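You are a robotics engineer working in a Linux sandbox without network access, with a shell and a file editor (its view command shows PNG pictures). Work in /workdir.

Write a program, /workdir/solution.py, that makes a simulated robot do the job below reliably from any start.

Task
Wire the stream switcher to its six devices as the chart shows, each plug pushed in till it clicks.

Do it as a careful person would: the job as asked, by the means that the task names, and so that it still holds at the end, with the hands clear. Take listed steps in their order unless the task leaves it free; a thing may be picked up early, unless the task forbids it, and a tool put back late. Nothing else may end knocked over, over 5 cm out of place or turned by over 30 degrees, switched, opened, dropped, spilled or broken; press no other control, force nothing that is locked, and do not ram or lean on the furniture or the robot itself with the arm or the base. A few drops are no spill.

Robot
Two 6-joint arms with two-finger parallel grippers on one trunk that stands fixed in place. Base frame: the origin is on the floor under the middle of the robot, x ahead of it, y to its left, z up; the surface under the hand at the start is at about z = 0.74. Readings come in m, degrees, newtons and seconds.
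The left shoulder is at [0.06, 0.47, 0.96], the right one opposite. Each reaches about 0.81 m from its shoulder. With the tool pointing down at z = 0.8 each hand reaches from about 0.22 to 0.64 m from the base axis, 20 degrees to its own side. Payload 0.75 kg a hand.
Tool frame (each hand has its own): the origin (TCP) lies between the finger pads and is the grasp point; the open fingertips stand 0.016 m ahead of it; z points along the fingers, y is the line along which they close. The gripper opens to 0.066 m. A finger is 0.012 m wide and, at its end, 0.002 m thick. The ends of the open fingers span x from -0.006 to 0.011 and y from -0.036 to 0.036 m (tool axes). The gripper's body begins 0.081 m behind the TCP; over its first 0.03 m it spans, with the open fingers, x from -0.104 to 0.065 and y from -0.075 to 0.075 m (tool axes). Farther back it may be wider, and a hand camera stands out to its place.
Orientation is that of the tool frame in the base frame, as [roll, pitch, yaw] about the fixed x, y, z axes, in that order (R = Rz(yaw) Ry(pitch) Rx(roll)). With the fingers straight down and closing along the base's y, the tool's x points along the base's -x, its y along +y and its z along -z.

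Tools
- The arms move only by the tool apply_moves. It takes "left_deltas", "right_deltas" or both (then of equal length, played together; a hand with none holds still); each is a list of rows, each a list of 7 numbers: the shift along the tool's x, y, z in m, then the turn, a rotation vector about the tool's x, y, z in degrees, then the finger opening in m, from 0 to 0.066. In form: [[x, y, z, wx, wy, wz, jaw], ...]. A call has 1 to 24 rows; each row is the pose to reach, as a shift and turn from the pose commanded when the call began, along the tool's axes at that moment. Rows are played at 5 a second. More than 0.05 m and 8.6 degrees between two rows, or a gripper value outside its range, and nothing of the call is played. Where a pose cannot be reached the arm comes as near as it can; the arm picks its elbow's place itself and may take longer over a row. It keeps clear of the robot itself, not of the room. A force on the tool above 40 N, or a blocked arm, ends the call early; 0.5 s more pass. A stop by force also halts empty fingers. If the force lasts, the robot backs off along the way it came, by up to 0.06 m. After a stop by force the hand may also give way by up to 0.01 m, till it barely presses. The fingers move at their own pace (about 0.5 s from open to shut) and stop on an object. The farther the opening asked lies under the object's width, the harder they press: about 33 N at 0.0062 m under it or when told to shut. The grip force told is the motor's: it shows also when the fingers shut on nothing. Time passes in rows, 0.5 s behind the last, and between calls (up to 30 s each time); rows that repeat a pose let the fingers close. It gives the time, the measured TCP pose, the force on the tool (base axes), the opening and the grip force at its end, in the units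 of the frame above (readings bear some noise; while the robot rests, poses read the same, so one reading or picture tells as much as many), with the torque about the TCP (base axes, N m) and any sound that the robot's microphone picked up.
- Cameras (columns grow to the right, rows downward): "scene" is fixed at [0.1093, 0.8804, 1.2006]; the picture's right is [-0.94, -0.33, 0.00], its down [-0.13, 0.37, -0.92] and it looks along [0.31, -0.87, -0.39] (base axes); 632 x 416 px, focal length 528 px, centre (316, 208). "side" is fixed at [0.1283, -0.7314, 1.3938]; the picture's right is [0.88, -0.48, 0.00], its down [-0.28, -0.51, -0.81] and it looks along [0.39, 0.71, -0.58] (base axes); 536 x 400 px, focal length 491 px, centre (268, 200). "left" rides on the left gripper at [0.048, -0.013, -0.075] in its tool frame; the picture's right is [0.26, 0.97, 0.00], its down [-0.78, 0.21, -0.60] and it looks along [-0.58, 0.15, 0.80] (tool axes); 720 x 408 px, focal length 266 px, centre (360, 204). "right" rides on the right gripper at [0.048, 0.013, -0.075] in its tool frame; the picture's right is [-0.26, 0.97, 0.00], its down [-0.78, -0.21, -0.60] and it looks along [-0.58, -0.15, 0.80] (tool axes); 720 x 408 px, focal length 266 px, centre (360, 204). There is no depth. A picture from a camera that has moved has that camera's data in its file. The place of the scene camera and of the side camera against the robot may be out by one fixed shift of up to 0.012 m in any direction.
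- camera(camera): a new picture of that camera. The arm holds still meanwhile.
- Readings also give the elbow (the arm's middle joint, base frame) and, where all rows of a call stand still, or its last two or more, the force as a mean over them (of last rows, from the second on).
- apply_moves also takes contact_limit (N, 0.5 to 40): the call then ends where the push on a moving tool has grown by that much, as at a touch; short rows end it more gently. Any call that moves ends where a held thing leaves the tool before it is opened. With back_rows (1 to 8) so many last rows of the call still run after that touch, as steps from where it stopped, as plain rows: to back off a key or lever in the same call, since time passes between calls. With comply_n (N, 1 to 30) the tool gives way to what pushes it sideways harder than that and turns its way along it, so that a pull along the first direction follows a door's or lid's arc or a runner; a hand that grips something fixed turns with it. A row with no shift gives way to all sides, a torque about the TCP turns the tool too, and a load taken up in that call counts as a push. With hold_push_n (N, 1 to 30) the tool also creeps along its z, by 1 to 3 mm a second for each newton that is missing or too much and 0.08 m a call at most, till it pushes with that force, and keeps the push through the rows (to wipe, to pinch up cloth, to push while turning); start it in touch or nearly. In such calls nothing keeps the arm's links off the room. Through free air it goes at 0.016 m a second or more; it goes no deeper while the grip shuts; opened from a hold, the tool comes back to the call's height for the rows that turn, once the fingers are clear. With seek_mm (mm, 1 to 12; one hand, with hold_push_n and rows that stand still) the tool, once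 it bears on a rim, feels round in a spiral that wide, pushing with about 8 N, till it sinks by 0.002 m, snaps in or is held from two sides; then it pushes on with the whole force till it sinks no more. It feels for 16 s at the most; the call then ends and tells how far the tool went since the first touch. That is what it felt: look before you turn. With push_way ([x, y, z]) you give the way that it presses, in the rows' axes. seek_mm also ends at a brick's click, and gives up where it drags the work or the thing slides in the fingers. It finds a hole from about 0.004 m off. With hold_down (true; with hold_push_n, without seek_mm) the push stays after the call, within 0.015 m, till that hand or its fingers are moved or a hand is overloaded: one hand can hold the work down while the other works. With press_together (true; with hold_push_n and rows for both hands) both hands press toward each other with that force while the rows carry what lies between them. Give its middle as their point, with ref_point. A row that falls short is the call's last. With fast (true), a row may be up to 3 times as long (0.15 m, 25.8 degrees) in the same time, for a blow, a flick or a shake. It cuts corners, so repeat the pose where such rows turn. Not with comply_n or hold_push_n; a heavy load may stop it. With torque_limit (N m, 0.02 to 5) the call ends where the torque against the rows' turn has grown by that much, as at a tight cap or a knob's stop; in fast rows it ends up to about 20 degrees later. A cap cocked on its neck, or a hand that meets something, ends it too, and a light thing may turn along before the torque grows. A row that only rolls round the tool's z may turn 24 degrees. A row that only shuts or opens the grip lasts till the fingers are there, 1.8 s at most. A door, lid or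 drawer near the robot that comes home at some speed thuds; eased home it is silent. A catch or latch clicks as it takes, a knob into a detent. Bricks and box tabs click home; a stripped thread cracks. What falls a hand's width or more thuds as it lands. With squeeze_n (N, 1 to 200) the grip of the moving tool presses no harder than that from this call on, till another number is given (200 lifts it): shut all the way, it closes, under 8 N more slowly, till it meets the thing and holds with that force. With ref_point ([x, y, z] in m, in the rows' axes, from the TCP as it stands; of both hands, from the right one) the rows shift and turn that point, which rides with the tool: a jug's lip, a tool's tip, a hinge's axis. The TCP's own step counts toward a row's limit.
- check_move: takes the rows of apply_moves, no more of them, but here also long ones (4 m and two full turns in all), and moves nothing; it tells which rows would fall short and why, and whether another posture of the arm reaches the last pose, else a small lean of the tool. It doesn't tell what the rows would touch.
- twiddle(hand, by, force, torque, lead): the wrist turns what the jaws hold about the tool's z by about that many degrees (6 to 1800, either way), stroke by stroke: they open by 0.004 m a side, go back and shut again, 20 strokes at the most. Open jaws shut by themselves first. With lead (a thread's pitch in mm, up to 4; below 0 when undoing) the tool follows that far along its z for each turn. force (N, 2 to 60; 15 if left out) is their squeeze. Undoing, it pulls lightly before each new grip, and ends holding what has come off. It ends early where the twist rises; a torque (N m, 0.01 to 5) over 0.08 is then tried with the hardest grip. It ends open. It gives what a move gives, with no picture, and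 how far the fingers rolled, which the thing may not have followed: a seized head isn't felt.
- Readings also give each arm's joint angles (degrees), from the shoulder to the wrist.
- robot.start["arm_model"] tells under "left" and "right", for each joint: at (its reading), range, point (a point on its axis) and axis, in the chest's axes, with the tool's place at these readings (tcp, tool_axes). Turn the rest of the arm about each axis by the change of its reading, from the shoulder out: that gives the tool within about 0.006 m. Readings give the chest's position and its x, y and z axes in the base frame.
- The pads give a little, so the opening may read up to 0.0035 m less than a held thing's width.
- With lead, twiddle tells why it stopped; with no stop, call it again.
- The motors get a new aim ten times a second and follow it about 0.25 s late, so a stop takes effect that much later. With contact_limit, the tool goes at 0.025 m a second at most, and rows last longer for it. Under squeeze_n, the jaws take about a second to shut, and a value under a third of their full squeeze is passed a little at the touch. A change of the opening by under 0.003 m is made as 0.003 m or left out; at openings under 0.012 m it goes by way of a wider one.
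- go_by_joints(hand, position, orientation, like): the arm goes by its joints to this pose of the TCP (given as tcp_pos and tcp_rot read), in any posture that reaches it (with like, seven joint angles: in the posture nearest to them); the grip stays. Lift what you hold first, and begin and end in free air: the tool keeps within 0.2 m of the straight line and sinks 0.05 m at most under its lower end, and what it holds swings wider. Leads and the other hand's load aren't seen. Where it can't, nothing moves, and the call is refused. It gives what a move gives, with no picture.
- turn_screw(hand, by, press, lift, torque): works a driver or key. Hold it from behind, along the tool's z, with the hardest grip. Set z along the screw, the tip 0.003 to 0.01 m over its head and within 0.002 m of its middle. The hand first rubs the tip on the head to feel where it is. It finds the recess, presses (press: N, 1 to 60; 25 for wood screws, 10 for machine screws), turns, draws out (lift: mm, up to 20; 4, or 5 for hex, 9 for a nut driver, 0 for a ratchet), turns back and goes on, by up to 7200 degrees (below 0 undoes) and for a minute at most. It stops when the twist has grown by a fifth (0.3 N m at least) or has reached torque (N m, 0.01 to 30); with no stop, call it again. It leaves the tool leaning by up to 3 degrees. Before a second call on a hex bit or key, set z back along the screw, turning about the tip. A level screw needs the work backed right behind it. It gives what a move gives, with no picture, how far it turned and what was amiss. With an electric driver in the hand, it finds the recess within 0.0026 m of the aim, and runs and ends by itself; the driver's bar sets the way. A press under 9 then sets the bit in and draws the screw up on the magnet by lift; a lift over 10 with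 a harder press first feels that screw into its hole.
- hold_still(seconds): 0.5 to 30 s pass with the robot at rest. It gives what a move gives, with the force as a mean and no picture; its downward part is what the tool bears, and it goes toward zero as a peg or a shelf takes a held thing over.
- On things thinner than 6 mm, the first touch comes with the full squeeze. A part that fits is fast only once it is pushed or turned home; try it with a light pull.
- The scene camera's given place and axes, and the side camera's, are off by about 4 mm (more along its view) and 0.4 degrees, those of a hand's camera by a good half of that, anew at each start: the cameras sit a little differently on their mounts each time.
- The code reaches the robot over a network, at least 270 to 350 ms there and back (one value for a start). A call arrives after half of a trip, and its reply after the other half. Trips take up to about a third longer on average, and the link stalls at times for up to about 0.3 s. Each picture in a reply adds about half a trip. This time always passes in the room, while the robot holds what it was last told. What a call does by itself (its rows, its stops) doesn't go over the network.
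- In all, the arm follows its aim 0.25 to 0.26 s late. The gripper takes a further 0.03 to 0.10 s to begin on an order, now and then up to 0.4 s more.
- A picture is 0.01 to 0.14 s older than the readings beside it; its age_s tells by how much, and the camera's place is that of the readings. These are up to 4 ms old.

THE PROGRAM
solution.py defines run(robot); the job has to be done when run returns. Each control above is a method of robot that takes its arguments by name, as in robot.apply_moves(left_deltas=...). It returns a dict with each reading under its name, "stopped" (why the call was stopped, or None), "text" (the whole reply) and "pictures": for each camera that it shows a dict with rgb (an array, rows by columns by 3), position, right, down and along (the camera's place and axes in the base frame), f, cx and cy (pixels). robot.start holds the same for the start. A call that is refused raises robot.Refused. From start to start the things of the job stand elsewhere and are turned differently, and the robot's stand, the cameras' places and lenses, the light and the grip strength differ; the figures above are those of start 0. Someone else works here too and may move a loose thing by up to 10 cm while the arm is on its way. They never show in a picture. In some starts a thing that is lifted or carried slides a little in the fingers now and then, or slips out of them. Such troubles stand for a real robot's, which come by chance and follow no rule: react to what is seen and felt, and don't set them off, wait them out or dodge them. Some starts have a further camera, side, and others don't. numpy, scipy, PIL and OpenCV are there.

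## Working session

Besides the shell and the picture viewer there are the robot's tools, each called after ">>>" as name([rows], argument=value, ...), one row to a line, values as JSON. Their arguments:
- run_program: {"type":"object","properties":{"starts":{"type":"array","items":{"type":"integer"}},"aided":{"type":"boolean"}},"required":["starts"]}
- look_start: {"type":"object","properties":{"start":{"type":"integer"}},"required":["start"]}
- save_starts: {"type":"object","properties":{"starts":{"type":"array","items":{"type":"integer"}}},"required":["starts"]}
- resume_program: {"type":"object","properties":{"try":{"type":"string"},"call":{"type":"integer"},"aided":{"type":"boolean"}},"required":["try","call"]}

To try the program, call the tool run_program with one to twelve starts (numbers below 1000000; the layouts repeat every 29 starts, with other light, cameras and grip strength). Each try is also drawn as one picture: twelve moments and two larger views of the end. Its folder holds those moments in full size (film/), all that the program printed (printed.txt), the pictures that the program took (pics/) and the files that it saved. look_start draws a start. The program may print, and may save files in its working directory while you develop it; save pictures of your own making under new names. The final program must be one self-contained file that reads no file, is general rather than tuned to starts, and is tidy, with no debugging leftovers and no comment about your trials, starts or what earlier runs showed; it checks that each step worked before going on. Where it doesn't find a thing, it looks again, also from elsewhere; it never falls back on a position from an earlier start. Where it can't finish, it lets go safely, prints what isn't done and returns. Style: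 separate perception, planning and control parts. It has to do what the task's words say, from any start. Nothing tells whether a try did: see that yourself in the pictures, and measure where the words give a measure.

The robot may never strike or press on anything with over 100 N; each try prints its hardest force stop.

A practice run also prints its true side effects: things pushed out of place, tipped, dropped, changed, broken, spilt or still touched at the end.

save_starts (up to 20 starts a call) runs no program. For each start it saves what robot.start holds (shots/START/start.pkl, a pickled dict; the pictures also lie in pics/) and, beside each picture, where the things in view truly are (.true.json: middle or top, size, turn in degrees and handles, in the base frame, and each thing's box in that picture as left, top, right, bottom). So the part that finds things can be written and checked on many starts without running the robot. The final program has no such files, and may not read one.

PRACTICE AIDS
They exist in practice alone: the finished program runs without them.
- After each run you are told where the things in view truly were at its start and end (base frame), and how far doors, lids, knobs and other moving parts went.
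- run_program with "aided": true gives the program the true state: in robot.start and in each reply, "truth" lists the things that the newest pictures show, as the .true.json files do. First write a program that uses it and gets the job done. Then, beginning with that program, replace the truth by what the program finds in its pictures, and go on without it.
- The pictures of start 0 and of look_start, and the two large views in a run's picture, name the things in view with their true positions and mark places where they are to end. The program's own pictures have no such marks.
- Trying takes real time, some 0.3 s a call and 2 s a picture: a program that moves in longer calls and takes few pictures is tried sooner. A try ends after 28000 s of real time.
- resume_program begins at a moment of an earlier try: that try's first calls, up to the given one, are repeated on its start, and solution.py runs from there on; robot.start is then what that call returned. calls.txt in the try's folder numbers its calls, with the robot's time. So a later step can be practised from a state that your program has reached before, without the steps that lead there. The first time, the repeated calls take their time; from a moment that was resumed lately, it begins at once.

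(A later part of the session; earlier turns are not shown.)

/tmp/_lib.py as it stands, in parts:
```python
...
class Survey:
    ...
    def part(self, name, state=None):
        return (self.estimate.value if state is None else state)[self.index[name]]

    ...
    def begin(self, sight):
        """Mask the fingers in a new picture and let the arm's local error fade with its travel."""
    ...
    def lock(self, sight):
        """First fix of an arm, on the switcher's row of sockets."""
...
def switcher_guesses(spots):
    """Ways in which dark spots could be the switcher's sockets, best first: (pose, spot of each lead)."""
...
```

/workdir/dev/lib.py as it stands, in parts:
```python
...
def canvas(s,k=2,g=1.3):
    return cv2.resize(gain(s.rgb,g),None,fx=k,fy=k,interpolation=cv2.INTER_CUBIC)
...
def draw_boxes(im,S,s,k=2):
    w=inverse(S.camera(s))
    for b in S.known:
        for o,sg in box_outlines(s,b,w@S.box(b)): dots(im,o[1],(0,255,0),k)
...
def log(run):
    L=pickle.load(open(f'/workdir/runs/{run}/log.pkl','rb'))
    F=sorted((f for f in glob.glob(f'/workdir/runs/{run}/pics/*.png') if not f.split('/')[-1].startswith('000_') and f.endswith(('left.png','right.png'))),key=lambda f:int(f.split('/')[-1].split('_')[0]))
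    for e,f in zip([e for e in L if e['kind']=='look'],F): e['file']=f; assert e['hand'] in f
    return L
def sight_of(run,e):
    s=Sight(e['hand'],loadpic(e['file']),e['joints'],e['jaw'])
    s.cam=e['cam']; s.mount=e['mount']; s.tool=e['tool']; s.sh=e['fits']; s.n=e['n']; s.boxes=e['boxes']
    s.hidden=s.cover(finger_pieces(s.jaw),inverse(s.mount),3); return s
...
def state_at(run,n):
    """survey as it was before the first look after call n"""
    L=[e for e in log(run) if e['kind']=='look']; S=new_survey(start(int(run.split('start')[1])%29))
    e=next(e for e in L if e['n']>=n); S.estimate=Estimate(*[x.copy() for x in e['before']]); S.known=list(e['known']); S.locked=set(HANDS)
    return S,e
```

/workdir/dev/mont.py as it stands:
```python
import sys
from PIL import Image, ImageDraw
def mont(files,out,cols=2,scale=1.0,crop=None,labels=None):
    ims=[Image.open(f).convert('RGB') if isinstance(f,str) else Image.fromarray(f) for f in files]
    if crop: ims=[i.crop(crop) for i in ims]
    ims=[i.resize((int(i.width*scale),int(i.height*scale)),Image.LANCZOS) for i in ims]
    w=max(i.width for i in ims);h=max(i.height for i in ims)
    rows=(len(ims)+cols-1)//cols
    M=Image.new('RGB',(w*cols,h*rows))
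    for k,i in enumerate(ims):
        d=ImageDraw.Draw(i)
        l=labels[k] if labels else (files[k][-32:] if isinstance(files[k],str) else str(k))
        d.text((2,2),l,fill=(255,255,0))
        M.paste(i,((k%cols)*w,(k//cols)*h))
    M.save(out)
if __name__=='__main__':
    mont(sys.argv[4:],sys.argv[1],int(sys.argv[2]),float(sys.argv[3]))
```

```bash
cd /workdir; cat src/p8*.py
```

```text
# ---------------------------------------------------------------- control: handling a plug

def sight_plug(arm, plug):
    """A closer look at a plug that lies before the fingers."""
    sight = arm.look()
    seen = fit_resting(sight, arm.survey.camera(sight), plug)
    if seen.share < 0.5 or seen.seen < 0.3 or abs(untwist(inverse(plug.pose) @ seen.pose)[5]) > 25 * DEG:
        raise Setback("the plug is not where it was seen")
    return seen


def holds(arm, colour):
    return -3.5 * MM < arm.opening - body_width(colour) < 1.5 * MM


def check_grip(arm, colour):
    if not holds(arm, colour):
        raise Setback("the fingers do not hold the plug by its sides")


def close_in(arm, pose, hold, gap):
    """Bring the fingers round what lies at a pose, and shut them."""
    across = np.clip(gap - MM, MM, 2 * MM)
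    arm.settle(hover_pose(pose @ hold, 0.016), pose, [4 * MM, across, 5 * MM])
    if arm.settle(pose @ hold, pose, [2.5 * MM, across, 1.2 * MM]) > 3:
        raise Setback("something is in the fingers' way")
    arm.grip(0.0)


def grasp(arm, step):
    """Take hold of a plug's body, looking twice on the way, and find how it sits in the fingers."""
    plug, width, hold = step.plug, body_width(step.plug.colour), grip_pose(step.plug.colour, step.grip)
    taken_at = partial(taking_pose, arm.survey, step.grip)
    arm.move(raised(hover_pose(taken_at(plug) @ hold, 0.045), 0.015), jaw=width + 2 * max(step.gap, 7 * MM))
    plug = sight_plug(arm, plug)
    arm.move(hover_pose(taken_at(plug) @ hold, 0.02), pace=0.015, jaw=width + 2 * step.gap)
    plug = sight_plug(arm, plug)
    close_in(arm, taken_at(plug), hold, step.gap)
    check_grip(arm, plug.colour)
    sight = arm.look()
    held = fit_grasped(sight, arm.survey.mount(arm.hand), arm.survey.tool_in(sight), plug)
    if held.share < 0.4:
        raise Setback("the plug cannot be made out in the fingers")
    arm.held = arm.grasped = held


def drag(arm, step):
    """Pinch a cord and draw it over the table."""
    hold = raised(grip_pose(step.plug.colour, step.grip), -MM)
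    arm.move(raised(hover_pose(step.plug.pose @ hold, 0.03), 0.025), jaw=CORD_WIDTH * MM + 2 * step.gap)
    arm.look()
    close_in(arm, step.plug.pose, hold, step.gap)
    if not 0.5 * MM < arm.opening < 9 * MM:
        raise Setback("the fingers do not hold the cord")
    arm.move(*[raised(place.pose @ hold, 5 * MM) for place in (step.plug, step.spot)], pace=0.012)


def lift(arm, pull):
    """Draw the held plug back from under the cords, raise it a little and see that none has come along."""
    low, back = raised(arm.pose, 3 * MM), -flattened(shifted(arm.held, arm.pose)).pose[:3, 0]
    for distance in (pull, 0.025, 0.025):
        drawn = within_reach(arm.survey, arm.hand, low, frame(distance * back) @ low, -2 * DEG)
        arm.move(low, drawn, raised(drawn, 0.022), pace=0.012)
        check_grip(arm, arm.held.colour)
        if not lies_over(arm.look(), arm.survey.mount(arm.hand), arm.held):
            return
        low = drawn
    raise Caught("another lead is caught between the fingers")


def carry(arm, goal):
    """Bring the held plug over a pose, at carrying height and well in front of the boxes."""
    start, held = arm.pose @ arm.held.pose, arm.held
    front = arm.survey.fronts(np.linspace(start[1, 3], goal[1, 3], 20)).min() - tip_length(held.colour) - 0.025
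    up, over = (level((min(pose[0, 3], front), pose[1, 3], CARRY_HEIGHT), heading_of(pose)) for pose in (start, goal))
    arm.move(*[pose @ inverse(held.pose) for pose in (up, over)], pace=0.02)
    check_grip(arm, held.colour)


def lower(arm, spot):
    goal = spot.pose @ inverse(arm.held.pose)
    arm.move(raised(goal, 0.012), pace=0.015)
    arm.settle(raised(goal, MM), spot.pose, [5 * MM, 5 * MM, 1.5 * MM], 2)


def lay_down(arm, spot):
    carry(arm, spot.pose)
    arm.look()
    lower(arm, spot)


def let_go(arm):
    """Open the fingers a little, draw them back along their length and rise clear of everything."""
    arm.held = None
    for _ in range(3):
        with suppress(Stopped):
            if arm.jaw == 0 or arm.opening < arm.jaw - 3 * MM:
                arm.grip(min(OPEN, max(arm.opening, 0.012) + 0.012))
            if arm.pose[2, 3] < TABLE + 0.13:
                arm.play(between(arm.aim, hover_pose(arm.aim, 0.04), 0.012))
                arm.jaw = OPEN
                back = np.clip(arm.pose[0, 3] - arm.survey.part("switcher")[0] + 0.1, 0, 0.04)
                arm.play(between(arm.aim, frame((-back, 0, TABLE + 0.15 - arm.pose[2, 3])) @ arm.aim, 0.03))
            return


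class Plugging:
    """Guides the held plug into a socket and pushes it home. Offsets are those of its tip in the socket's frame."""

    SIDEWAYS = np.array([0, 1, 1, 0.6, 0.6, 0.6])
    ALONG = np.eye(6)[0]
    # Sideways places and heights that are tried in turn; the tip's height is the less sure.
    TRIES = MM * np.array([(0, 0), (0, 0.5), (0, -1), (0, 1.5), (0.8, 0), (-0.8, 0), (0, -2), (0, 2.5)])
    RUB_FORCE, RUB_RADIUS, ROCK_ANGLE = 4, 2 * MM, 3 * DEG

    def __init__(self, arm, box):
        self.arm, self.box, self.colour = arm, box, arm.held.colour
        self.bias = np.zeros(6)
        self.unseen = np.zeros(2)
        self.clicks = arm.rig.heard["click"]

    @property
    def socket(self):
        return self.arm.survey.socket(self.box, self.colour)

    @property
    def offset(self):
        return untwist(inverse(self.socket) @ self.arm.pose @ tip_of(self.arm.held))

    @property
    def depth(self):
        """How far the tip is surely inside; the box may have gone along with its unseen travel."""
        return self.offset[0] - self.unseen[0]

    @property
    def clicked(self):
        return self.arm.rig.heard["click"] > self.clicks

    def tool_for(self, offset):
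        return self.socket @ twist(offset) @ inverse(tip_of(self.arm.held))

    def aim(self, offset, force=0.0, way=(1, 0, 0)):
        axes = self.socket[:3, :3]
        return self.arm.pressing(self.tool_for(offset + self.bias), axes @ way, force * axes[:, 0],
                                 self.arm.held.pose[:3, 3])

    def watch(self):
        """Look at the plug and at the box; tells whether both were seen."""
        arm = self.arm
        check_grip(arm, self.colour)
        arm.grasped = arm.grasped._replace(engaged=self.offset[0] > -MM)
        ahead, aside = self.unseen
        moves = [np.r_[self.socket[:2, :2] @ move, 0]
                 for move in product(np.linspace(0, ahead, 1 + int(abs(ahead) / (3 * MM) + 0.7)),
                                     (0, aside) if abs(aside) > 2 * MM else (0,))]
        seen = arm.look(self.box, moves).fits[self.box] > 0
        if seen:
            self.unseen = np.zeros(2)
        return seen and arm.held.share > 0.3

    def stand_off(self):
        """Hold the plug back, up and aside, where the camera sees the socket well."""
        arm = self.arm
        for aside in (12, -12):
            arm.move(self.tool_for(MM * np.array([-25, SIDE[arm.hand] * aside, 18, 0, 0, 0])), pace=0.02)
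            if self.watch():
                break
        else:
            raise Setback("the plug or its socket cannot be made out")
        home = self.tool_for(tip_length(self.colour) * self.ALONG)
        if (reach_margin(arm.survey, arm.hand, home) < -2 * DEG
                or not is_clear(arm.survey, frame((-2 * MM, 0, 5 * MM)) @ home)):
            raise Setback("the plug cannot be pushed home with this grip")

    def line_up(self, wanted):
        """Come straight at the socket and stop just before it, till the tip is where it is wanted."""
        arm = self.arm
        for done, gain in enumerate((0.8, 0.6, 0.5, 0.4, 0.4, 0.4, 0.4)):
            back = self.aim(wanted - 12 * MM * self.ALONG, way=(-1, 0, 0))
            near = self.aim(wanted - 3.5 * MM * self.ALONG)
            arm.play(between(arm.aim, back, 0.008) + between(back, near, 0.004) + [near])
            self.bias -= gain * (self.offset - wanted) * self.SIDEWAYS
            if done == 0:
                self.watch()
            miss = self.offset - wanted
            if length(miss[1:3]) < (0.9 + 0.2 * done) * MM and length(miss[3:]) < (1.2 + 0.2 * done) * DEG:
                return
        if length(miss[1:3]) > 3.5 * MM:
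            raise Setback("something holds the plug off its socket")

    def press(self, aims):
        """Play some aims that push the plug; returns how far it went."""
        arm = self.arm
        before, reading = self.offset, length(arm.force)
        try:
            arm.play(aims + aims[-1:] * 2)
        finally:
            gone = (self.offset - before)[:2]
            self.unseen += max(gone[0], 0), gone[1]
        if reading > 25 and length(arm.force) < 0.3 * reading and not self.clicked:
            arm.relax()
            raise Stopped("the robot has let off the push")
        check_grip(arm, self.colour)
        return gone[0]

    def thrust(self, offset, force, pace=0.006):
        return self.press(between(self.arm.aim, self.aim(offset, force), pace))

    def rub(self, offset):
        """Rub the tip round on the plate with a light push, so that it can drop into the socket."""
        aims = []
        for share in np.linspace(0, 1, 21):
            radius, angle = self.RUB_RADIUS * np.sin(np.pi * share) ** 0.7, 5 * np.pi * share
            outward, onward = (np.array([0, np.cos(turn), np.sin(turn)]) for turn in (angle, angle + np.pi / 2))
            aims.append(self.aim(offset + radius * np.r_[outward, 0, 0, 0], self.RUB_FORCE, onward + [0.2, 0, 0]))
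        return self.press(aims + [self.aim(offset, self.RUB_FORCE)])

    def rock(self, offset, force):
        """Rock the plug round its tip under a push, which frees it where it has wedged."""
        shares = np.linspace(0, 1, 17)
        tilts = np.c_[np.cos(4 * np.pi * shares), np.sin(4 * np.pi * shares)] * np.sin(np.pi * shares)[:, None]
        return self.press([self.aim(offset + np.r_[0, 0, 0, 0, self.ROCK_ANGLE * tilt], force) for tilt in tilts])

    def enter(self, wanted):
        """Bring the tip to the socket with a gentle push; tells whether it went in."""
        force, ahead, rubs, steer = 0, 2 * MM, 2, np.zeros(2)
        for step in range(22):
            offset = np.r_[ahead, wanted[1:3] + steer, 0, 0, 0]
            if force == self.RUB_FORCE and rubs and self.depth < 1.5 * MM:
                gone, rubs = self.rub(offset), rubs - 1
            else:
                gone = self.thrust(offset, force, 0.006 if step else 0.0015)
                force += 2 * (gone < 0.8 * MM)
            if not self.clicked and self.unseen[0] > (1 if force < 9 else 0.3) * MM:
                self.watch()
            if self.clicked or self.depth > 3 * MM:
                return True
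            ahead = self.offset[0] + (2 if gone > MM and force < 5 else 1) * MM
            astray = (self.offset - wanted)[1:3]
            if self.depth < 1.5 * MM:
                steer = np.clip(steer - astray * max(0, 1 - 1.2 * MM / length(astray)), -3 * MM, 3 * MM)
                if length(astray) > 2.5 * MM and force > self.RUB_FORCE:
                    break
            if force > (18 if self.depth > 1.2 * MM else 11):
                break
        self.ease()
        return self.unseen[0] > 1.5 * MM and self.watch() and self.depth > 3 * MM

    def drive(self, most):
        """Push a plug whose tip is inside ever harder, till it clicks or will not go on; long tips wedge sooner."""
        force, strained, gone = 0, 0, 2 * MM
        wanted, wedging = np.clip(self.offset[1:3], -1.8 * MM, 1.8 * MM), 10 if tip_length(self.colour) > 0.02 else 18
        for _ in range(60):
            if self.clicked or strained > 4 or force > most:
                break
            offset = np.r_[self.offset[0] + (2 if gone > MM and force < 5 else 1) * MM, wanted, 0, 0, 0]
            gone = (self.rock if gone < 0.8 * MM and force >= wedging else self.thrust)(offset, force)
            if not self.clicked and self.unseen[0] > 6 * MM:
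                self.watch()
            if gone < 0.8 * MM and length(self.arm.force) > 33:
                strained += 1
            elif gone < 0.8 * MM:
                force += 2

    def push_home(self, most):
        """Drive the plug in, and begin afresh after a stop for as long as that brings it on."""
        for _ in range(3):
            before = self.offset[0]
            with suppress(Stopped):
                self.drive(most)
            self.ease()
            if self.clicked or self.offset[0] < before + 2 * MM:
                return
            self.watch()

    def ease(self):
        """Take the push off without drawing the plug back; a plug that has clicked tells where its box is."""
        arm, survey, before = self.arm, self.arm.survey, self.offset
        if length(arm.force) > 8:
            axis = self.socket[:3, 0]
            with suppress(Stopped):
                arm.play(between(arm.aim, arm.pressing(arm.pose, axis * 0.01, axis), 0.02))
        self.unseen[0] += max(self.offset[0] - before[0], 0)
        if self.clicked:
            shift = self.offset[:2] - [tip_length(self.colour), 0]
            moved = self.socket[:2, :2] @ (shift * (abs(shift) > 2.5 * MM))
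            survey.estimate = survey.loosened(self.box, (2 * MM, 1.5 * MM, 2 * DEG), survey.part(self.box) + [*moved, 0])

    def learn_from_touch(self):
        """A tip that meets the plate early or late is farther from the camera or nearer to it than it seems."""
        arm, late = self.arm, self.depth - np.clip(self.depth, -0.5 * MM, 1.8 * MM)
        if -4 * MM < late < MM and self.unseen[0] < MM:
            view = middle_of(arm.held) - arm.survey.mount(arm.hand)[:3, 3]
            arm.held = arm.grasped = shifted(arm.grasped, frame(-late * view / length(view)))

    def withdraw(self):
        """Draw the tip back from the socket; tells whether it came out rather than taking the box along."""
        back = self.aim(self.offset * [0, 1, 1, 0, 0, 0] - 12 * MM * self.ALONG, way=(-1, 0, 0))
        self.arm.play(between(self.arm.aim, back, 0.005))
        self.watch()
        return self.offset[0] < 0

    def run(self):
        """Returns once the plug is in its socket, clicked or not; a deep one is not pulled, lest the box come along."""
        carry(self.arm, self.socket @ frame((-tip_length(self.colour) - 0.025, 0, 0)))
        self.arm.look()
        clearly_seen = None
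        for across in self.TRIES:
            if clearly_seen is None or self.unseen.any() or length(self.socket[:2, 3] - clearly_seen) > 2.5 * MM:
                self.stand_off()
                clearly_seen = self.socket[:2, 3]
            wanted = np.r_[0, across, 0, 0, 0]
            self.line_up(wanted)
            with suppress(Stopped):
                if self.enter(wanted):
                    self.push_home(36)
                else:
                    self.learn_from_touch()
            self.ease()
            if self.clicked or self.offset[0] > 0.55 * tip_length(self.colour) or not self.withdraw():
                return
        raise Setback("the plug does not go in")

    def finish(self):
        """Push on a plug that is in its socket already."""
        self.watch()
        self.push_home(24)
```

```bash
cd /workdir; head -120 runs/018_start25/dbg.txt | cut -c1-220
```

```text
  #1 t2 lg [300.9 330.5 975.5] F[5.9, -2.0, 0.6] w66.1  
  look 2 {}  
  #3 t5 rg [ 299.2 -328.5  975.3] F[5.9, 5.4, 1.5] w66.1  
  look 4 {}  
  #5 t8 la [448.5 100.6 900. ] F[-6.9, 8.2, -0.5] w0.0  
  look 6 {}  
  #7 t12 la [460.2 332.3 903.1] F[7.7, -4.1, -1.2] w0.0  
  look 8 {'swi': 1.0, 'rou': 1.0, 'cam': 1.0, 'mic': 1.0}  
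  #9 t15 la [462.  464.  900.5] F[-8.3, -0.5, -0.5] w0.0  
  look 10 {'swi': 1.0, 'cam': 1.0, 'mic': 1.0}  
  #11 t18 la [463.  341.2 862.7] F[1.6, 0.3, 3.0] w0.0  
  look 12 {'swi': 0.95, 'rou': 1.0, 'cam': 1.0, 'mic': 1.0, 'mon': 0.1}  
  #13 t20 la [459.3 231.1 850. ] F[-4.1, 4.2, 2.7] w0.0  
  look 14 {'swi': 1.0, 'rou': 1.0, 'cam': 1.0, 'mic': 1.0}  
  #15 t22 la [462.3 228.7 892.2] F[-1.2, 1.2, -5.2] w65.7  
  #16 t24 lg [392.7  64.4 900. ] F[-8.6, 9.3, -1.5] w65.7  
  look 17 {'swi': 1.0}  
  #18 t27 lg [391.6 210.3 897.6] F[7.2, -6.1, -0.8] w65.7  
  look 19 {'swi': 1.0, 'mic': 0.98}  
  #20 t30 lg [392.  359.3 901.8] F[6.6, -2.6, -0.7] w65.7  
  look 21 {'cam': 1.0, 'mic': 1.0}  
  #22 t33 lg [391.8 509.  902.4] F[8.1, 0.4, 0.2] w65.7  
  look 23 {'rou': 1.0, 'cam': 1.0}  
  #24 t36 lg [301.2 331.  974.8] F[6.2, -2.2, 0.7] w65.7  
  #25 t40 ra [450.   19.9 895.1] F[2.9, 4.8, 0.5] w0.0  
  look 26 {}  
  #27 t43 ra [459.7 -61.9 895.5] F[8.5, 11.1, -1.7] w0.0  
  look 28 {'swi': 0.0, 'mon': 0.0, 'spe': 0.13, 'pow': 0.04}  
  #29 t48 ra [ 462.  -190.3  898.1] F[8.1, 7.1, -2.6] w0.0  
  look 30 {'swi': 0.01, 'mon': 0.14, 'spe': 0.0, 'pow': 0.15}  
  #31 t54 ra [457.5 -68.1 859.7] F[-5.7, -8.7, 1.2] w0.0  
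  look 32 {'swi': 0.08, 'mon': 0.05, 'spe': 0.1, 'pow': 0.18}  
  #33 t59 ra [455.   31.9 852. ] F[-8.8, -16.4, 2.0] w0.0  
  look 34 {'swi': 0.04, 'mon': 0.09, 'spe': 0.14, 'pow': 0.15}  
  #35 t65 ra [454.5  31.5 889. ] F[-0.7, -1.2, -3.8] w66.1  
  #36 t67 rg [397.8 -60.1 890.3] F[9.6, 12.3, -0.8] w66.1  
  look 37 {'swi': 0.12, 'mon': 0.24, 'spe': 0.13}  
  #38 t71 rg [ 397.6 -209.5  897.7] F[7.1, 6.2, -1.5] w66.1  
  look 39 {'spe': 0.29, 'pow': 0.22}  
boxes {'switcher': [540.0, 141.0, 4.0], 'router': [564.0, 542.0, 1.0], 'camera': [560.0, 435.0, 1.0], 'mic': [566.0, 335.0, 1.0], 'monitor': [570.0, -60.0, 0.0], 'speaker': [571.0, -171.0, 0.0], 'power': [541.0, -263.0, 
  map y(457,305,21)* y(427,370,27)* r(463,92,-1)* r(465,175,0)* p(462,513,-9)* p(450,443,-11)* w(469,179,-4)* w(467,249,-1)* b(468,-200,-12)* b(476,-135,-12)* g(460,-91,-10)* g(482,-4,-11)* | blue gwpyr
== #39 speaker b(468,-200,-12) z747 s1.00 r lean31 back18 gap7 pull0 
  #40 t76 ra [ 425.1 -191.2  815. ] F[1.6, 1.3, 3.0] w25.9  
  look 41 {'mon': 0.05, 'pow': 0.2}  
    sight [ 467.8 -202.3  747.5][  1.   -1.6 -11. ] s0.94 seen1.00 b1.67 from [ 468.  -200.4  747.2][  0.   -0.6 -12. ]
  #42 t80 ra [ 438.1 -195.7  776.7] F[-5.9, -4.4, 3.8] w25.9  
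  look 43 {'mon': 0.13, 'spe': 0.1, 'pow': 0.18}  
    sight [ 457.5 -200.1  758.3][  4.2  -2.8 -10.9] s1.00 seen1.00 b0.62 from [ 467.8 -202.3  747.5][  1.   -1.6 -11. ]
  #44 t83 ra [ 430.5 -194.   784.9] F[6.4, 4.4, -5.1] w25.9  
  #45 t84 ra [ 437.1 -194.4  772.6] F[-10.5, -5.9, 9.7] w25.7  
  #46 t85 ra [ 438.2 -193.9  772.2] F[-6.4, -5.8, 3.2] w11.0  
  look 47 {'mon': 0.06, 'pow': 0.19}  
    grasped [-8.4 -0.  19.3][-178.6  -28.6  178.8] s1.00 b0.35 sd0.8 from [-9.2 -2.8 22.2][-176.1  -28.4  179.8]
  #48 t89 ra [ 438.9 -193.6  796.9] F[2.7, 2.7, -5.6] w11.0  
  look 49 {'mon': 0.02, 'pow': 0.16}  held [-8.6 -0.1 19.2][-178.7  -28.4  178.8] s1.00 b0.07
  #50 t92 ra [ 512.4 -170.8  806.3] F[-7.1, -5.7, 2.0] w11.0  
  look 51 {'mon': 0.05, 'spe': 0.0, 'pow': 0.12}  held [-8.5 -0.1 19.2][-178.7  -28.5  178.9] s0.92 b0.32
  #52 t95 ra [ 514.3 -182.1  793.7] F[0.8, 2.0, 2.0] w11.0  
  look 53 {'spe': 0.0} [ 570.8 -171.2    0.3] held [-8.5 -0.1 19.2][-178.7  -28.4  179. ] s0.97 b0.40
  #54 t98 ra [ 514.2 -157.7  795.2] F[-7.8, -7.0, 2.7] w11.0  
  look 55 {'spe': 0.0} [ 570.8 -171.2    0.3] held [-8.5 -0.1 19.2][-178.8  -28.3  179.1] s1.00 b0.30
!! #55 the plug or its socket cannot be made out
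  #56 t100 ra [ 479.4 -168.6  806.8] F[7.0, 6.2, -4.5] w11.0  
  #57 t102 ra [ 479.9 -169.5  774.8] F[-6.6, -6.1, 10.3] w11.0  
  #58 t103 ra [ 483.1 -167.1  775. ] F[-17.3, -11.3, 27.2] w11.0  
  #59 t105 ra [ 484.2 -166.2  775. ] F[-11.0, -4.3, 32.3] w11.0  
  #60 t106 ra [ 484.7 -170.   775.4] F[-0.9, -1.0, 0.2] w16.9 STOP 1 (right hand): the force on the tool passed its limit at 47 N (the readings are from after the stop); the commande 
!! #60 stopped in row 1 (right hand): the force on the tool passed its limit at 47 N (the reading
  #61 t107 ra [ 484.6 -171.7  775.4] F[-3.8, -4.1, 2.6] w28.3  
  #62 t109 ra [ 466.3 -167.1  804. ] F[6.9, 5.5, -5.0] w28.8  
  #63 t110 ra [ 438.7 -166.5  889.6] F[4.4, 4.0, -4.0] w65.9  
  map y(457,305,21) y(427,370,27) r(463,92,-1) r(465,175,0) p(462,513,-9) p(450,443,-11) w(469,179,-4) w(467,249,-1) b(476,-135,-12) b(496,-170,0) g(460,-91,-10) g(482,-4,-11) | blue gwpyr
  #64 t112 rg [ 414.3 -172.3  901.4] F[-6.2, -4.4, -0.7] w65.9  
  look 65 {'mon': 0.0, 'spe': 0.35, 'pow': 0.19}  
  map y(457,305,21) y(427,370,27) r(463,92,-1) r(465,175,0) p(462,513,-9) p(450,443,-11) w(469,179,-4) w(467,249,-1) b(482,-127,-9)* b(514,-169,2)* g(464,-83,-10)* g(479,-7,-11)* | blue gwpyr
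  #66 t116 rg [ 300.1 -328.6  975.4] F[5.1, 4.0, 1.2] w65.9  
  #67 t118 lg [392.6  97.6 900.9] F[-6.7, 8.2, -0.4] w65.7  
  look 68 {'swi': 1.0}  
  map y(460,311,22)* y(429,375,28)* r(442,66,2)* r(440,135,2)* p(462,513,-9) p(450,443,-11) w(475,186,-2)* w(467,249,-1) b(458,-143,-11)* b(514,-169,2)* g(453,-34,-10)* g(479,-7,-11)* | green wpyrb
== #68 switcher g(479,-7,-11) z749 s0.97 l lean31 back18 gap7 pull0 
  #69 t122 la [436.7  -0.7 818.6] F[-5.0, 10.3, 2.4] w26.6  
  look 70 {'swi': 1.0, 'mon': 1.0, 'spe': 0.95, 'pow': 0.97}  
!! #70 the plug is not where it was seen
  #71 t125 la [416.3   2.3 842.5] F[6.7, -11.2, -3.0] w26.6  
  #72 t126 la [414.6   4.8 884.6] F[0.0, -0.7, -4.2] w65.7  
  map y(460,311,22) y(429,375,28) r(442,66,2) r(440,135,2) p(462,513,-9) p(450,443,-11) w(475,186,-2) w(467,249,-1) b(458,-143,-11) b(514,-169,2) g(453,-34,-10) g(479,-7,-11) | green wpyrb
  #73 t128 lg [407.1   4.8 898.6] F[-9.0, 13.3, -1.3] w65.7  
  look 74 {'swi': 1.0, 'mon': 1.0}  
  map y(460,311,23)* y(429,375,28) r(441,65,2)* r(440,136,3)* p(462,513,-9) p(450,443,-11) w(471,255,2)* w(475,186,1)* b(458,-143,-10)* b(488,-182,-0)* g(453,-34,-9)* g(441,-104,-11)* | green wpyrb
== #74 switcher g(453,-34,-9) z747 s1.00 l lean37 back18 gap7 pull0 
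  #75 t132 la [402.6 -27.  809.5] F[1.7, -4.3, 2.1] w26.6  
  look 76 {'swi': 0.99, 'mic': 0.93, 'mon': 1.0, 'pow': 1.0}  
    sight [451.4 -33.9 746.4][-0.3  0.3 -9.1] s0.98 seen1.00 b0.01 from [452.6 -33.8 746. ][-0.2  1.8 -9.3]
  #77 t135 la [418.4 -28.7 777.1] F[-4.7, 9.6, 4.9] w26.6  
  look 78 {'swi': 1.0, 'mon': 1.0, 'pow': 0.98}  
    sight [451.9 -33.9 746. ][-0.4  1.1 -8.8] s0.98 seen1.00 b-0.15 from [451.4 -33.9 746.4][-0.3  0.3 -9.1]
  #79 t137 la [430.9 -31.  760.3] F[-6.0, 11.2, 4.4] w26.6  
  #80 t138 la [431.1 -31.5 759.6] F[-5.7, 12.6, 3.2] w12.1  
  look 81 {'swi': 1.0, 'mon': 1.0, 'pow': 0.98}  
    grasped [-8.1 -0.6 23. ][ 179.1  -38.3 -178.8] s0.79 b-0.14 sd0.6 from [-8.4  1.2 23.2][ 179.5  -38.4 -179.6]
  #82 t141 la [430.2 -31.4 780.9] F[5.7, -10.6, -5.0] w12.1  
  look 83 {'swi': 1.0, 'mon': 1.0, 'pow': 1.0}  held [-8.2 -0.5 22.9][ 179.3  -38.1 -179. ] s0.86 b-0.29
  #84 t144 la [491.7  35.2 802.1] F[-2.4, 3.5, 0.4] w12.1  
  look 85 {'swi': 0.99, 'cam': 1.0, 'mic': 0.4, 'mon': 1.0, 'spe': 0.95}  held [-8.3 -0.5 22.8][ 179.3  -38.  -179.1] s0.87 b0.22
  #86 t146 la [491.   46.3 790. ] F[7.2, -12.5, -4.8] w12.1  
  look 87 {'swi': 1.0} [538.9 140.3   3.7] held [-8.2 -0.6 22.9][ 179.   -38.3 -178.8] s0.87 b0.08
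  #88 t150 la [511.   34.  775.9] F[-7.6, 9.4, 3.7] w12.1  
  look 89 {'swi': 0.99} [538.9 140.4   3.7] held [-8.3 -0.6 22.8][ 179.3  -38.  -179.2] s1.00 b-0.05
   lined h0.0 [-4.6  0.5  0.1][ 0.1 -0.2  0.5]
  #90 t153 la [515.3  33.2 776.3] F[-9.5, 8.3, 4.5] w11.9  
    push ff0 [-0.4 -0.9  0.4][ 0.2  0.1 -0.2] u[ 4.2 -1.4]
  look 91 {'swi': 0.96} [538.8 140.5   3.8] held [-8.1 -0.6 23. ][ 179.1  -38.3 -178.8] s0.81 b0.23 eng
  #92 t155 la [515.8  32.9 776.5] F[-10.0, 12.4, 3.6] w11.9  
    push ff0 [ 0.1 -1.1  0.4][ 0.1  0.1 -0.1] u[ 0.7 -0.1]
  #93 t156 la [516.1  33.  776.5] F[-9.6, 9.1, 3.1] w11.9  
    push ff2 [ 0.4 -1.1  0.3][ 0.2  0.2 -0.3] u[ 0.9 -0. ]
  #94 t162 la [518.2  33.  776.6] F[-7.9, 5.9, 1.2] w11.9  
    rub [ 2.5 -1.3  0.5][-0.1  0.1 -0.3] u[ 3.1 -0.2]
  look 95 {'swi': 0.96} [539.5 139.9   4.1] held [-8.1 -0.6 23. ][ 179.1  -38.3 -178.8] s0.83 b0.33 eng
  #96 t169 la [522.   31.4 776.1] F[-6.0, 1.9, 0.1] w11.9  
```

```bash
cd /workdir; dev/sum.sh 018_start25 | cut -c1-300; cat dev/show.py dev/lib.py
```

```text
##### 018_start25 snaps 8 steps 54  real 3625 cpu 381 calls 1239
#39 speaker b(468,-200,-12) z747 r| !! #55 the plug or its socket cannot be made out !! #60 STOP the force on the tool passed its limit at 47 N (th
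#68 switcher g(479,-7,-11) z749 s0.97 l| !! #70 the plug is not where it was seen
#74 switcher g(453,-34,-9) z747 l lean37| h0 SNAP23
#120 power g(466,-95,-31) z748 r lean25| !! #127 STOP the force on the tool passed its limit at 40 N (t
#131 power g(464,-101,-36) z748 r lean37| !! #133 the plug is not where it was seen
#137 drag g(429,-75,-36) z746 s0.00 l lean25 back0 g(386,-64,-7)| !! #145 the fingers do not hold the cord
#151 power g(465,-100,-36) z747 r back24| !! #161 something is in the fingers' way
#165 power g(459,-113,-42) z748 r lean19| h0 !! #268 STOP the force on the tool passed its limit at 40 N (t !! #268 left in [53.7  1.3  0.1][ 0.6 -0.3  1.1]
#283 spot r(440,64,1) z746 l r(492,64,0)|
#301 spot w(475,184,-3) z746 s0.97 l lean37 w(469,-51,0)|
#324 spot w(495,-38,-33) z749 s0.91 l lean37 w(468,-52,0)| !! #326 the plug is not where it was seen
#330 monitor w(470,-56,-31) z747 r| !! #334 the plug is not where it was seen
#341 drag w(458,-16,-33) z746 s0.00 l lean25 back0 gap4 w(366,9,-7)| !! #346 the fingers do not hold the cord
#355 spot w(485,-40,-40) z749 s0.90 l lean34 back24 w(468,-52,0)| !! #357 the plug is not where it was seen
#361 monitor w(463,-55,-39) z746 r lean25| !! #365 the plug is not where it was seen
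#372 drag w(455,-7,-40) z746 s0.00 l lean25 back0 gap4 w(364,18,-7)| !! #377 the fingers do not hold the cord
#384 spot y(450,283,56) z746 l back12 gap2 y(490,209,0)| !! #395 something is in the fingers' way
#399 spot y(441,293,58) z746 l y(490,207,0)|
#417 switcher p(450,451,-7) z746 s0.98 l lean16| h0 SNAP23
#458 spot y(493,209,7) z747 s0.98 l y(509,219,0)|
#477 mic p(427,437,66) z746 s0.98 l lean25| h0 SNAP18
#520 switcher y(511,220,8) z747 l| h0 SNAP18
#556 router y(425,376,49) z747 l lean22| h0 SNAP18
#593 camera r(440,136,3) z745 l lean22| h0 SNAP21
#628 switcher r(482,115,-52) z746 l lean28| h0 SNAP13
#666 speaker b(511,-153,6) z747 r lean25| h0 !! #726 STOP the force on the tool passed its limit at 40 N (t !! #747 STOP the force on the tool passed its limit at 40 N (t !! #747 left in [32.   7.1  2.5][ 1.1  0.8 -2.2]
#753 speaker b(567,-158,4) z763 s0.71 r gap5| !! #783 STOP the force on the tool passed its limit at 40 N (t
#820 spot b(516,-102,4) z747 r lean43 b(469,99,20)|
#841 switcher b(455,106,49) z745 l lean25| h0 !! #878 STOP the force on the tool passed its limit at 40 N (t SNAP25 !! #898 search green True
#898 spot w(487,27,-47) z752 s0.89 l back24 w(515,-21,0)| !! #902 the plug is not where it was seen
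#906 spot w(460,-6,-47) z747 s0.98 l w(484,90,0)|
#926 power g(532,-156,-38) z748 r back28 pull17| !! #928 the plug is not where it was seen
#932 power g(532,-157,-39) z748 r lean25 back28 gap4 pull21| !! #941 something is in the fingers' way !! #942 STOP the force on the tool passed its limit at 46 N (t
#947 drag g(497,-130,-38) z746 s0.00 r lean25 back0 g(452,-130,0)| !! #957 something is in the fingers' way !! #958 STOP the force on the tool passed its limit at 47 N (t
#962 drag g(490,-142,-34) z746 s0.00 r lean25 back0 g(420,-142,0)| !! #970 something is in the fingers' way
#974 power g(534,-159,-32) z748 r lean37 back28 gap2 pull27| !! #976 the plug is not where it was seen
#980 power g(534,-159,-32) z748 r lean43 back28 gap2 pull26| !! #982 the plug is not where it was seen
#987 spot w(487,99,5) z747 s0.88 l back12 gap2 w(430,-74,-20)|
#1016 monitor w(450,-63,-53) z749 s0.93 r lean25 back12 gap4| !! #1020 the plug is not where it was seen !! #1022 out of reach
#1027 monitor w(449,-62,-52) z750 s0.96 r lean25 gap4| !! #1031 the plug is not where it was seen !! #1033 out of reach !! #1034 out of reach !! #1035 out of reach
#1040 drag w(397,1,-68) z746 s0.00 l lean25 back0 w(365,33,-23)| !! #1045 the fingers do not hold the cord
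#1054 monitor w(446,-65,-52) z748 s0.89 r lean22 back24 gap2| !! #1058 the plug is not where it was seen
#1062 spot w(458,-56,-53) z750 s0.92 l lean34 back12 gap4 w(530,-6,0)| !! #1066 the plug is not where it was seen
#1071 drag g(498,-136,-32) z746 s0.00 r lean25 back0 g(453,-136,0)| !! #1076 STOP the force on the tool passed its limit at 40 N (
#1080 power g(543,-155,-33) z748 r back28 pull12| !! #1093 something is in the fingers' way
#1097 power g(541,-156,-33) z748 r lean25 back28 pull15| !! #1107 something is in the fingers' way
#1111 drag g(500,-135,-30) z746 s0.00 r lean25 back0 g(455,-135,0)| !! #1118 STOP the force on the tool passed its limit at 40 N (
#1122 power g(542,-153,-29) z748 r lean37 back28 pull8| !! #1133 something is in the fingers' way
#1137 power g(533,-161,-35) z748 r lean43 back28 pull20| !! #1139 the plug is not where it was seen
#1146 drag w(400,4,-70) z746 s0.00 l lean25 back0 w(361,27,-15)| !! #1151 the fingers do not hold the cord
#1160 monitor w(449,-63,-54) z747 s0.79 r lean25 back12 gap2| !! #1164 the plug is not where it was seen
#1171 spot w(450,-65,-54) z745 s0.87 r lean19 back12 gap2 w(430,-111,0)| !! #1175 the plug is not where it was seen
#1182 drag w(407,18,-62) z746 s0.00 l lean25 back0 w(340,36,-7)| !! #1187 the fingers do not hold the cord
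#1196 monitor w(452,-71,-52) z746 s0.66 r lean25 gap4| !! #1200 the plug is not where it was seen
  gaps (#274 pow g none) (#276 pow g none) (#278 pow g none) b11.9 b18.1 g-0.8 b-0.8 p-0. r-1. y-1.1 p-0.8 r-0.9 y-1.2 (#1231 spe b none) (#1233 spe b none) (#1235 spe b none)
from lib import *
# show.py cols scale run:n1,n2,.. : the first look at or after each n, whole picture
cols=int(sys.argv[1]); scale=float(sys.argv[2]); ims=[];lb=[]
for arg in sys.argv[3:]:
    run,ns=arg.split(':'); L=[e for e in log(run) if e['kind']=='look']
    for n in ns.split(','):
        e=next(e for e in L if e['n']>=int(n))
        s=sight_of(run,e); g=min(2.2,170/np.percentile(s.grey,85)); im=canvas(s,1,g)
        for c,T in e.get('plugs',[]): draw_plug(im,s,c,T,1)
        for b,T in e['boxes'].items():
            for o,sg in box_outlines(s,b,inverse(s.cam)@T): dots(im,o[1][::2],(0,255,0),1)
        ims.append(np.ascontiguousarray(im[::-1,::-1])); lb.append(run[9:]+' '+str(e['n']))
mont(ims,'/workdir/view/a.png',cols,scale,labels=lb)
import glob, pickle, sys, time, json
sys.path.insert(0,'/workdir/dev')
_src=''.join(open(f).read() for f in sorted(glob.glob('/workdir/src/p*.py')))
open('/tmp/_lib.py','w').write(_src)
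exec(compile(_src,'/tmp/_lib.py','exec'))
from util import start, runpics, gain
from mont import mont
np.set_printoptions(precision=4,suppress=True,linewidth=200)
def new_survey(st):
    chains={h:Chain(st,h) for h in HANDS}
    mounts={h:inverse(read_pose(st,h))@Sight(h,st['pictures'][h],None,0).read_pose for h in HANDS}
    return Survey(chains,mounts)
def old_sights(run):
    return [Sight(p['hand'],p,np.radians(p['q'])[[0,1,3,4,5,6]],p['jaw']) for p in runpics(run) if p['hand'] in HANDS]
def canvas(s,k=2,g=1.3):
    return cv2.resize(gain(s.rgb,g),None,fx=k,fy=k,interpolation=cv2.INTER_CUBIC)
def dots(im,px,c,k=2):
    for p in px:
        if abs(p).max()<3000: cv2.circle(im,tuple(int(v) for v in np.round((p*k-0.5)*16)),10,c,-1,cv2.LINE_AA,4)
def draw_boxes(im,S,s,k=2):
    w=inverse(S.camera(s))
    for b in S.known:
        for o,sg in box_outlines(s,b,w@S.box(b)): dots(im,o[1],(0,255,0),k)
def surveyed(run):
    """survey on an old run; returns survey and sights with .cam"""
    st=start(int(run.split('start')[1])); S=new_survey(st); P=old_sights(run)
    if len(P)>40:
        order=[21,45,4,5,3,2,1,0]+list(range(6,12))+[28,29,27,26,25,24]+list(range(30,36))
    else: order=range(len(P))
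    for h in HANDS:
        s=Sight(h,st['pictures'][h],np.radians(st[h+'_joint angles'])[[0,1,3,4,5,6]],st[h+'_gripper_width'])
        if len(P)<=40: S.begin(s); print('fingers',S.fit_fingers(s))
    out=[]
    for rep in range(2):
      for i in order:
        s=P[i]; S.begin(s)
        if i in(21,45) and len(P)>40:
            if not rep: S.fit_fingers(s)
            S.begin(s); sh={}
        elif s.hand not in S.locked:
            if not S.lock(s): continue
            sh={}
        else: sh=S.update(s)
        if S.known: S.discover(s,[b for b in BOXES if b not in S.known])
        s.cam=S.camera(s); s.tool=S.tool_in(s); s.sh=sh; s.mount=S.mount(s.hand)
        if rep: out.append(s)
    return S,out
def load_sv(run):
    L=pickle.load(open(f'/tmp/sv_{run}.pkl','rb')); out=[]
    for d in L[:-1]:
        s=Sight(d['hand'],dict(rgb=d['rgb'],f=266.,cx=360.,cy=204.,right=[1,0,0],down=[0,1,0],along=[0,0,1],position=[0,0,0]),None,d['jaw']); s.cam=d['cam']; s.hidden=d['hidden']; s.sh=d['sh']; out.append(s)
    return out,L[-1]
def draw_plug(im,s,colour,pose,k=2,c=(0,255,255)):
    for pc in plug_pieces(colour): dots(im,s.outline(pc,pose,3)[1],c,k)
from util import loadpic
def log(run):
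    L=pickle.load(open(f'/workdir/runs/{run}/log.pkl','rb'))
    F=sorted((f for f in glob.glob(f'/workdir/runs/{run}/pics/*.png') if not f.split('/')[-1].startswith('000_') and f.endswith(('left.png','right.png'))),key=lambda f:int(f.split('/')[-1].split('_')[0]))
    for e,f in zip([e for e in L if e['kind']=='look'],F): e['file']=f; assert e['hand'] in f
    return L
def sight_of(run,e):
    s=Sight(e['hand'],loadpic(e['file']),e['joints'],e['jaw'])
    s.cam=e['cam']; s.mount=e['mount']; s.tool=e['tool']; s.sh=e['fits']; s.n=e['n']; s.boxes=e['boxes']
    s.hidden=s.cover(finger_pieces(s.jaw),inverse(s.mount),3); return s
def sights(run,dz=0):
    P=[sight_of(run,e) for e in log(run) if e["kind"]=="look"]
    for s in P: s.cam=raised(s.cam,dz)
    return P
def state_at(run,n):
    """survey as it was before the first look after call n"""
    L=[e for e in log(run) if e['kind']=='look']; S=new_survey(start(int(run.split('start')[1])%29))
    e=next(e for e in L if e['n']>=n); S.estimate=Estimate(*[x.copy() for x in e['before']]); S.known=list(e['known']); S.locked=set(HANDS)
    return S,e
```

```bash
cd /workdir/dev; python3 show.py 2 1 018_start25:26,28,30,32
```

```text
(no output)
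```

View /workdir/view/a.png

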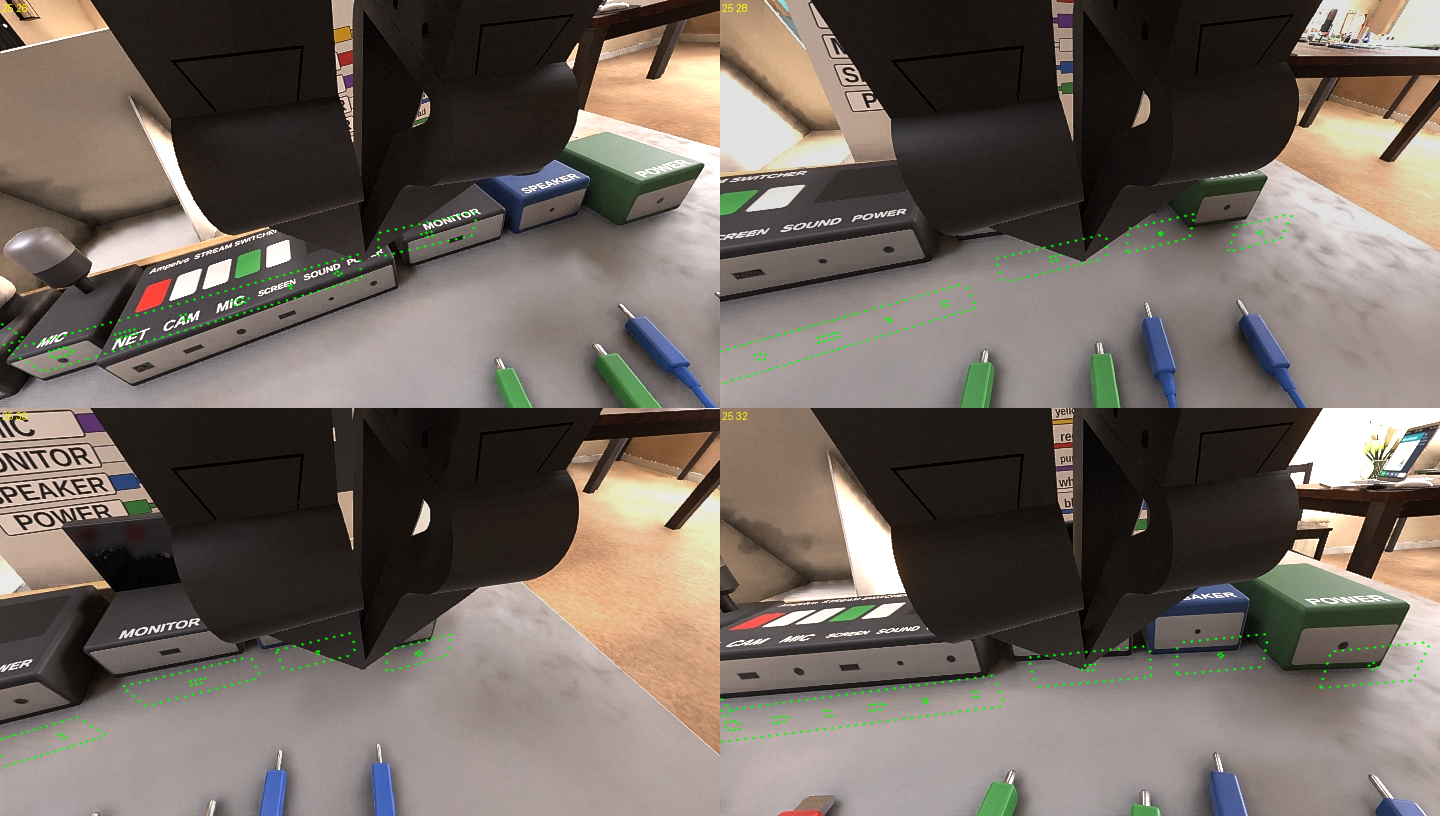

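```bash
cd /workdir/dev; cat > t30.py <<'E'
from lib import *
run='018_start25'
S,e=state_at(run,26); S.locked={'left'}
s=sight_of(run,e)
S.begin(s)
print('left',np.degrees(S.part('left')[:6]).round(2), S.estimate.value[-1])
print('before',np.degrees(S.part('right')[:6]).round(2),(S.part('right')[6:9]*1e3).round(1),np.degrees(S.part('right')[9:12]).round(2))
spots=S.spots(s)
print((spots*[1e3,1e3,1e6,1,1]).round(1))
for pose,pairs in switcher_guesses(spots)[:4]: print(pose,pairs)
print(S.lock(s))
print('after',np.degrees(S.part('right')[:6]).round(2),(S.part('right')[6:9]*1e3).round(1),np.degrees(S.part('right')[9:12]).round(2),S.part('switcher'))
im=canvas(s,2); draw_boxes(im,S,s); cv2.imwrite('/workdir/view/a.png',np.ascontiguousarray(im[::-1,::-1,::-1]))
for run in sorted(glob.glob('/workdir/runs/01[78]_*')):
    r=run.split('/')[-1]
    L=[e for e in log(r) if e['kind']=='look']
    v=L[-1]['before'][0]
    print(r,np.degrees(v[:6]).round(1),np.degrees(v[18:24]).round(1),round(v[-1]*1e3,1))
E
python3 t30.py
```

```text
left [-0.06  0.02  0.11  0.96  0.02 -0.47] -0.00031040503938012566
before [0. 0. 0. 0. 0. 0.] [ 0.9 -0.2 -1.8] [-0.05  0.28  0.15]
[[ 499.5  171.3   79.1  576.5   40.6]
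 [ 521.3  231.9   24.3  656.7   47.5]
 [ 503.2  140.    63.5  526.5   58.9]
 [ 507.   107.4   32.8  478.7   76.2]
 [ 511.2   73.3   63.5  432.7   93.2]
 [ 515.2   37.9   13.2  388.7  109.1]
 [ 519.6    0.8   27.7  346.4  124.6]
 [ 545.7  -90.9   82.6  263.9  168.6]
 [ 636.1  166.2   21.8  521.   171.9]
 [ 554.5 -208.9   20.7  168.   198.1]
 [ 531.7 -323.1   36.7   59.6  207.4]
 [ 418.2 -113.4   88.8  119.7   38.6]
 [ 744.7  357.6   34.8  656.1  194.2]
 [ 832.   472.6   97.8  706.   212.5]]
[0.5091 0.0896 0.1177] {'yellow': np.int64(0), 'red': np.int64(2), 'purple': np.int64(3), 'white': np.int64(4), 'blue': np.int64(5), 'green': np.int64(6)}
[0.509  0.0915 0.116 ] {'red': np.int64(2), 'purple': np.int64(3), 'white': np.int64(4), 'blue': np.int64(5), 'green': np.int64(6)}
[0.5089 0.0914 0.1163] {'yellow': np.int64(0), 'red': np.int64(2), 'purple': np.int64(3), 'white': np.int64(4), 'blue': np.int64(5)}
[0.505  0.1248 0.117 ] {'red': np.int64(0), 'purple': np.int64(2), 'white': np.int64(3), 'green': np.int64(5)}
True
after [-0.33 -1.34 -0.93  2.72 -4.46 -0.84] [ 0.9 -0.3 -1.8] [-0.09  0.27  0.13] [0.5403 0.1416 0.068 ]
017_start10 [-0.8  0.1  0.2  1.4  2.3  0.6] [ 1.2  0.3 -0.  -2.5  0.2  2.4] 1.3
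017_start11 [-0.2  0.6 -0.6 -1.1  1.8 -3.7] [-0.2  0.1  0.2  1.7 -1.5  4.3] 0.8
017_start12 [ 0.8  0.4 -0.1 -2.8  0.5 -2.4] [-0.6  0.1  0.   2.2  0.2  0.2] 1.8
017_start14 [-1.   0.  -0.2  3.7  0.9 -0.5] [-0.1  0.2 -0.2 -0.8  1.6  1.7] -0.7
017_start16 [ 0.2  0.4 -0.2  0.4 -1.1  3. ] [ 0.7  0.6 -0.2 -3.   0.2 -2.1] 1.9
017_start18 [-1.3  0.1  0.3  1.4  1.   0.6] [ 0.6 -0.4  0.4  1.2 -2.3  3.4] 2.7
017_start19 [ 0.4  0.4 -0.2 -1.7 -0.5  0.5] [ 0.9  0.6 -0.5 -1.7 -1.3  0. ] 0.8
017_start21 [-1.4  0.   0.3  1.8  1.8  1.2] [ 0.9  0.5 -0.5 -1.1 -1.1 -0.9] 0.6
017_start22 [ 0.7 -0.2  0.2 -1.2 -2.7 -3. ] [-0.1  0.  -0.4 -0.2 -0.4 -2.3] -1.9
017_start23 [ 0.3  0.3  0.   0.3 -1.7 -0.3] [-0.6  0.5 -0.4  0.6  1.  -0.6] 2.0
017_start6 [-1.1  0.3 -0.5  2.5  1.4 -2.6] [ 0.9 -0.5  0.5 -1.2 -0.5 -3.5] 1.2
017_start7 [ 0.4  0.7 -0.7 -0.3 -0.5 -0.9] [-0.9  0.2  0.3  1.4  0.2  0.8] 1.8
018_start25 [-0.9  0.   0.2  0.9  0.  -0.4] [-0.5 -1.1 -1.1  3.  -4.6 -0.9] 0.5
018_start26 [-0.   0.4 -0.2  0.8 -1.3 -2.1] [-3.   0.1 -0.   6.5  1.3 -2.4] 1.3
018_start28 [-0.8 -0.2  0.   2.7 -0.9  2. ] [ 0.4  0.4 -0.5 -1.3 -0.3 -0.1] -0.5
018_start29 [ 2.8  0.8 -0.5 -4.3 -3.2  1.2] [-1.2  0.5 -0.2  0.3  2.1 -2. ] 2.6
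018_start30 [-0.4  0.   0.2  2.3 -2.6 -4.9] [-1.4 -0.   0.2  2.2 -0.2 -0.7] 0.9
018_start31 [ 0.1  0.1 -0.2 -0.3 -0.3  1. ] [-1.  -0.1 -0.2  2.6  0.5  1.3] -1.3
018_start32 [-0.5  0.2 -0.2  1.7 -1.2  0.6] [-0.2  0.4 -0.2 -0.2 -0.6 -0.1] 1.2
018_start33 [-0.6  0.4 -0.7  1.   0.3  0.8] [ 0.7  0.2 -0.1 -1.7 -0.8 -3.5] -0.2
018_start34 [-1.   0.1 -0.3  0.4  3.4 -3.1] [ 2.4  0.3 -0.4 -3.6 -1.4  6.3] -1.1
018_start37 [-0.7  0.5 -0.5  2.6 -2.3  2.1] [-1.5  0.3 -0.   2.8 -1.3 -6.8] 2.4
018_start42 [-0.9  0.2  0.2  1.9  2.1 -1.2] [-1.7  0.1  0.6  4.7  1.  -0.5] 3.2
018_start53 [-0.3  0.2 -0.1  0.   0.7 -4.9] [ 0.5  0.1  0.2 -0.6 -1.3  2.1] -0.1
```

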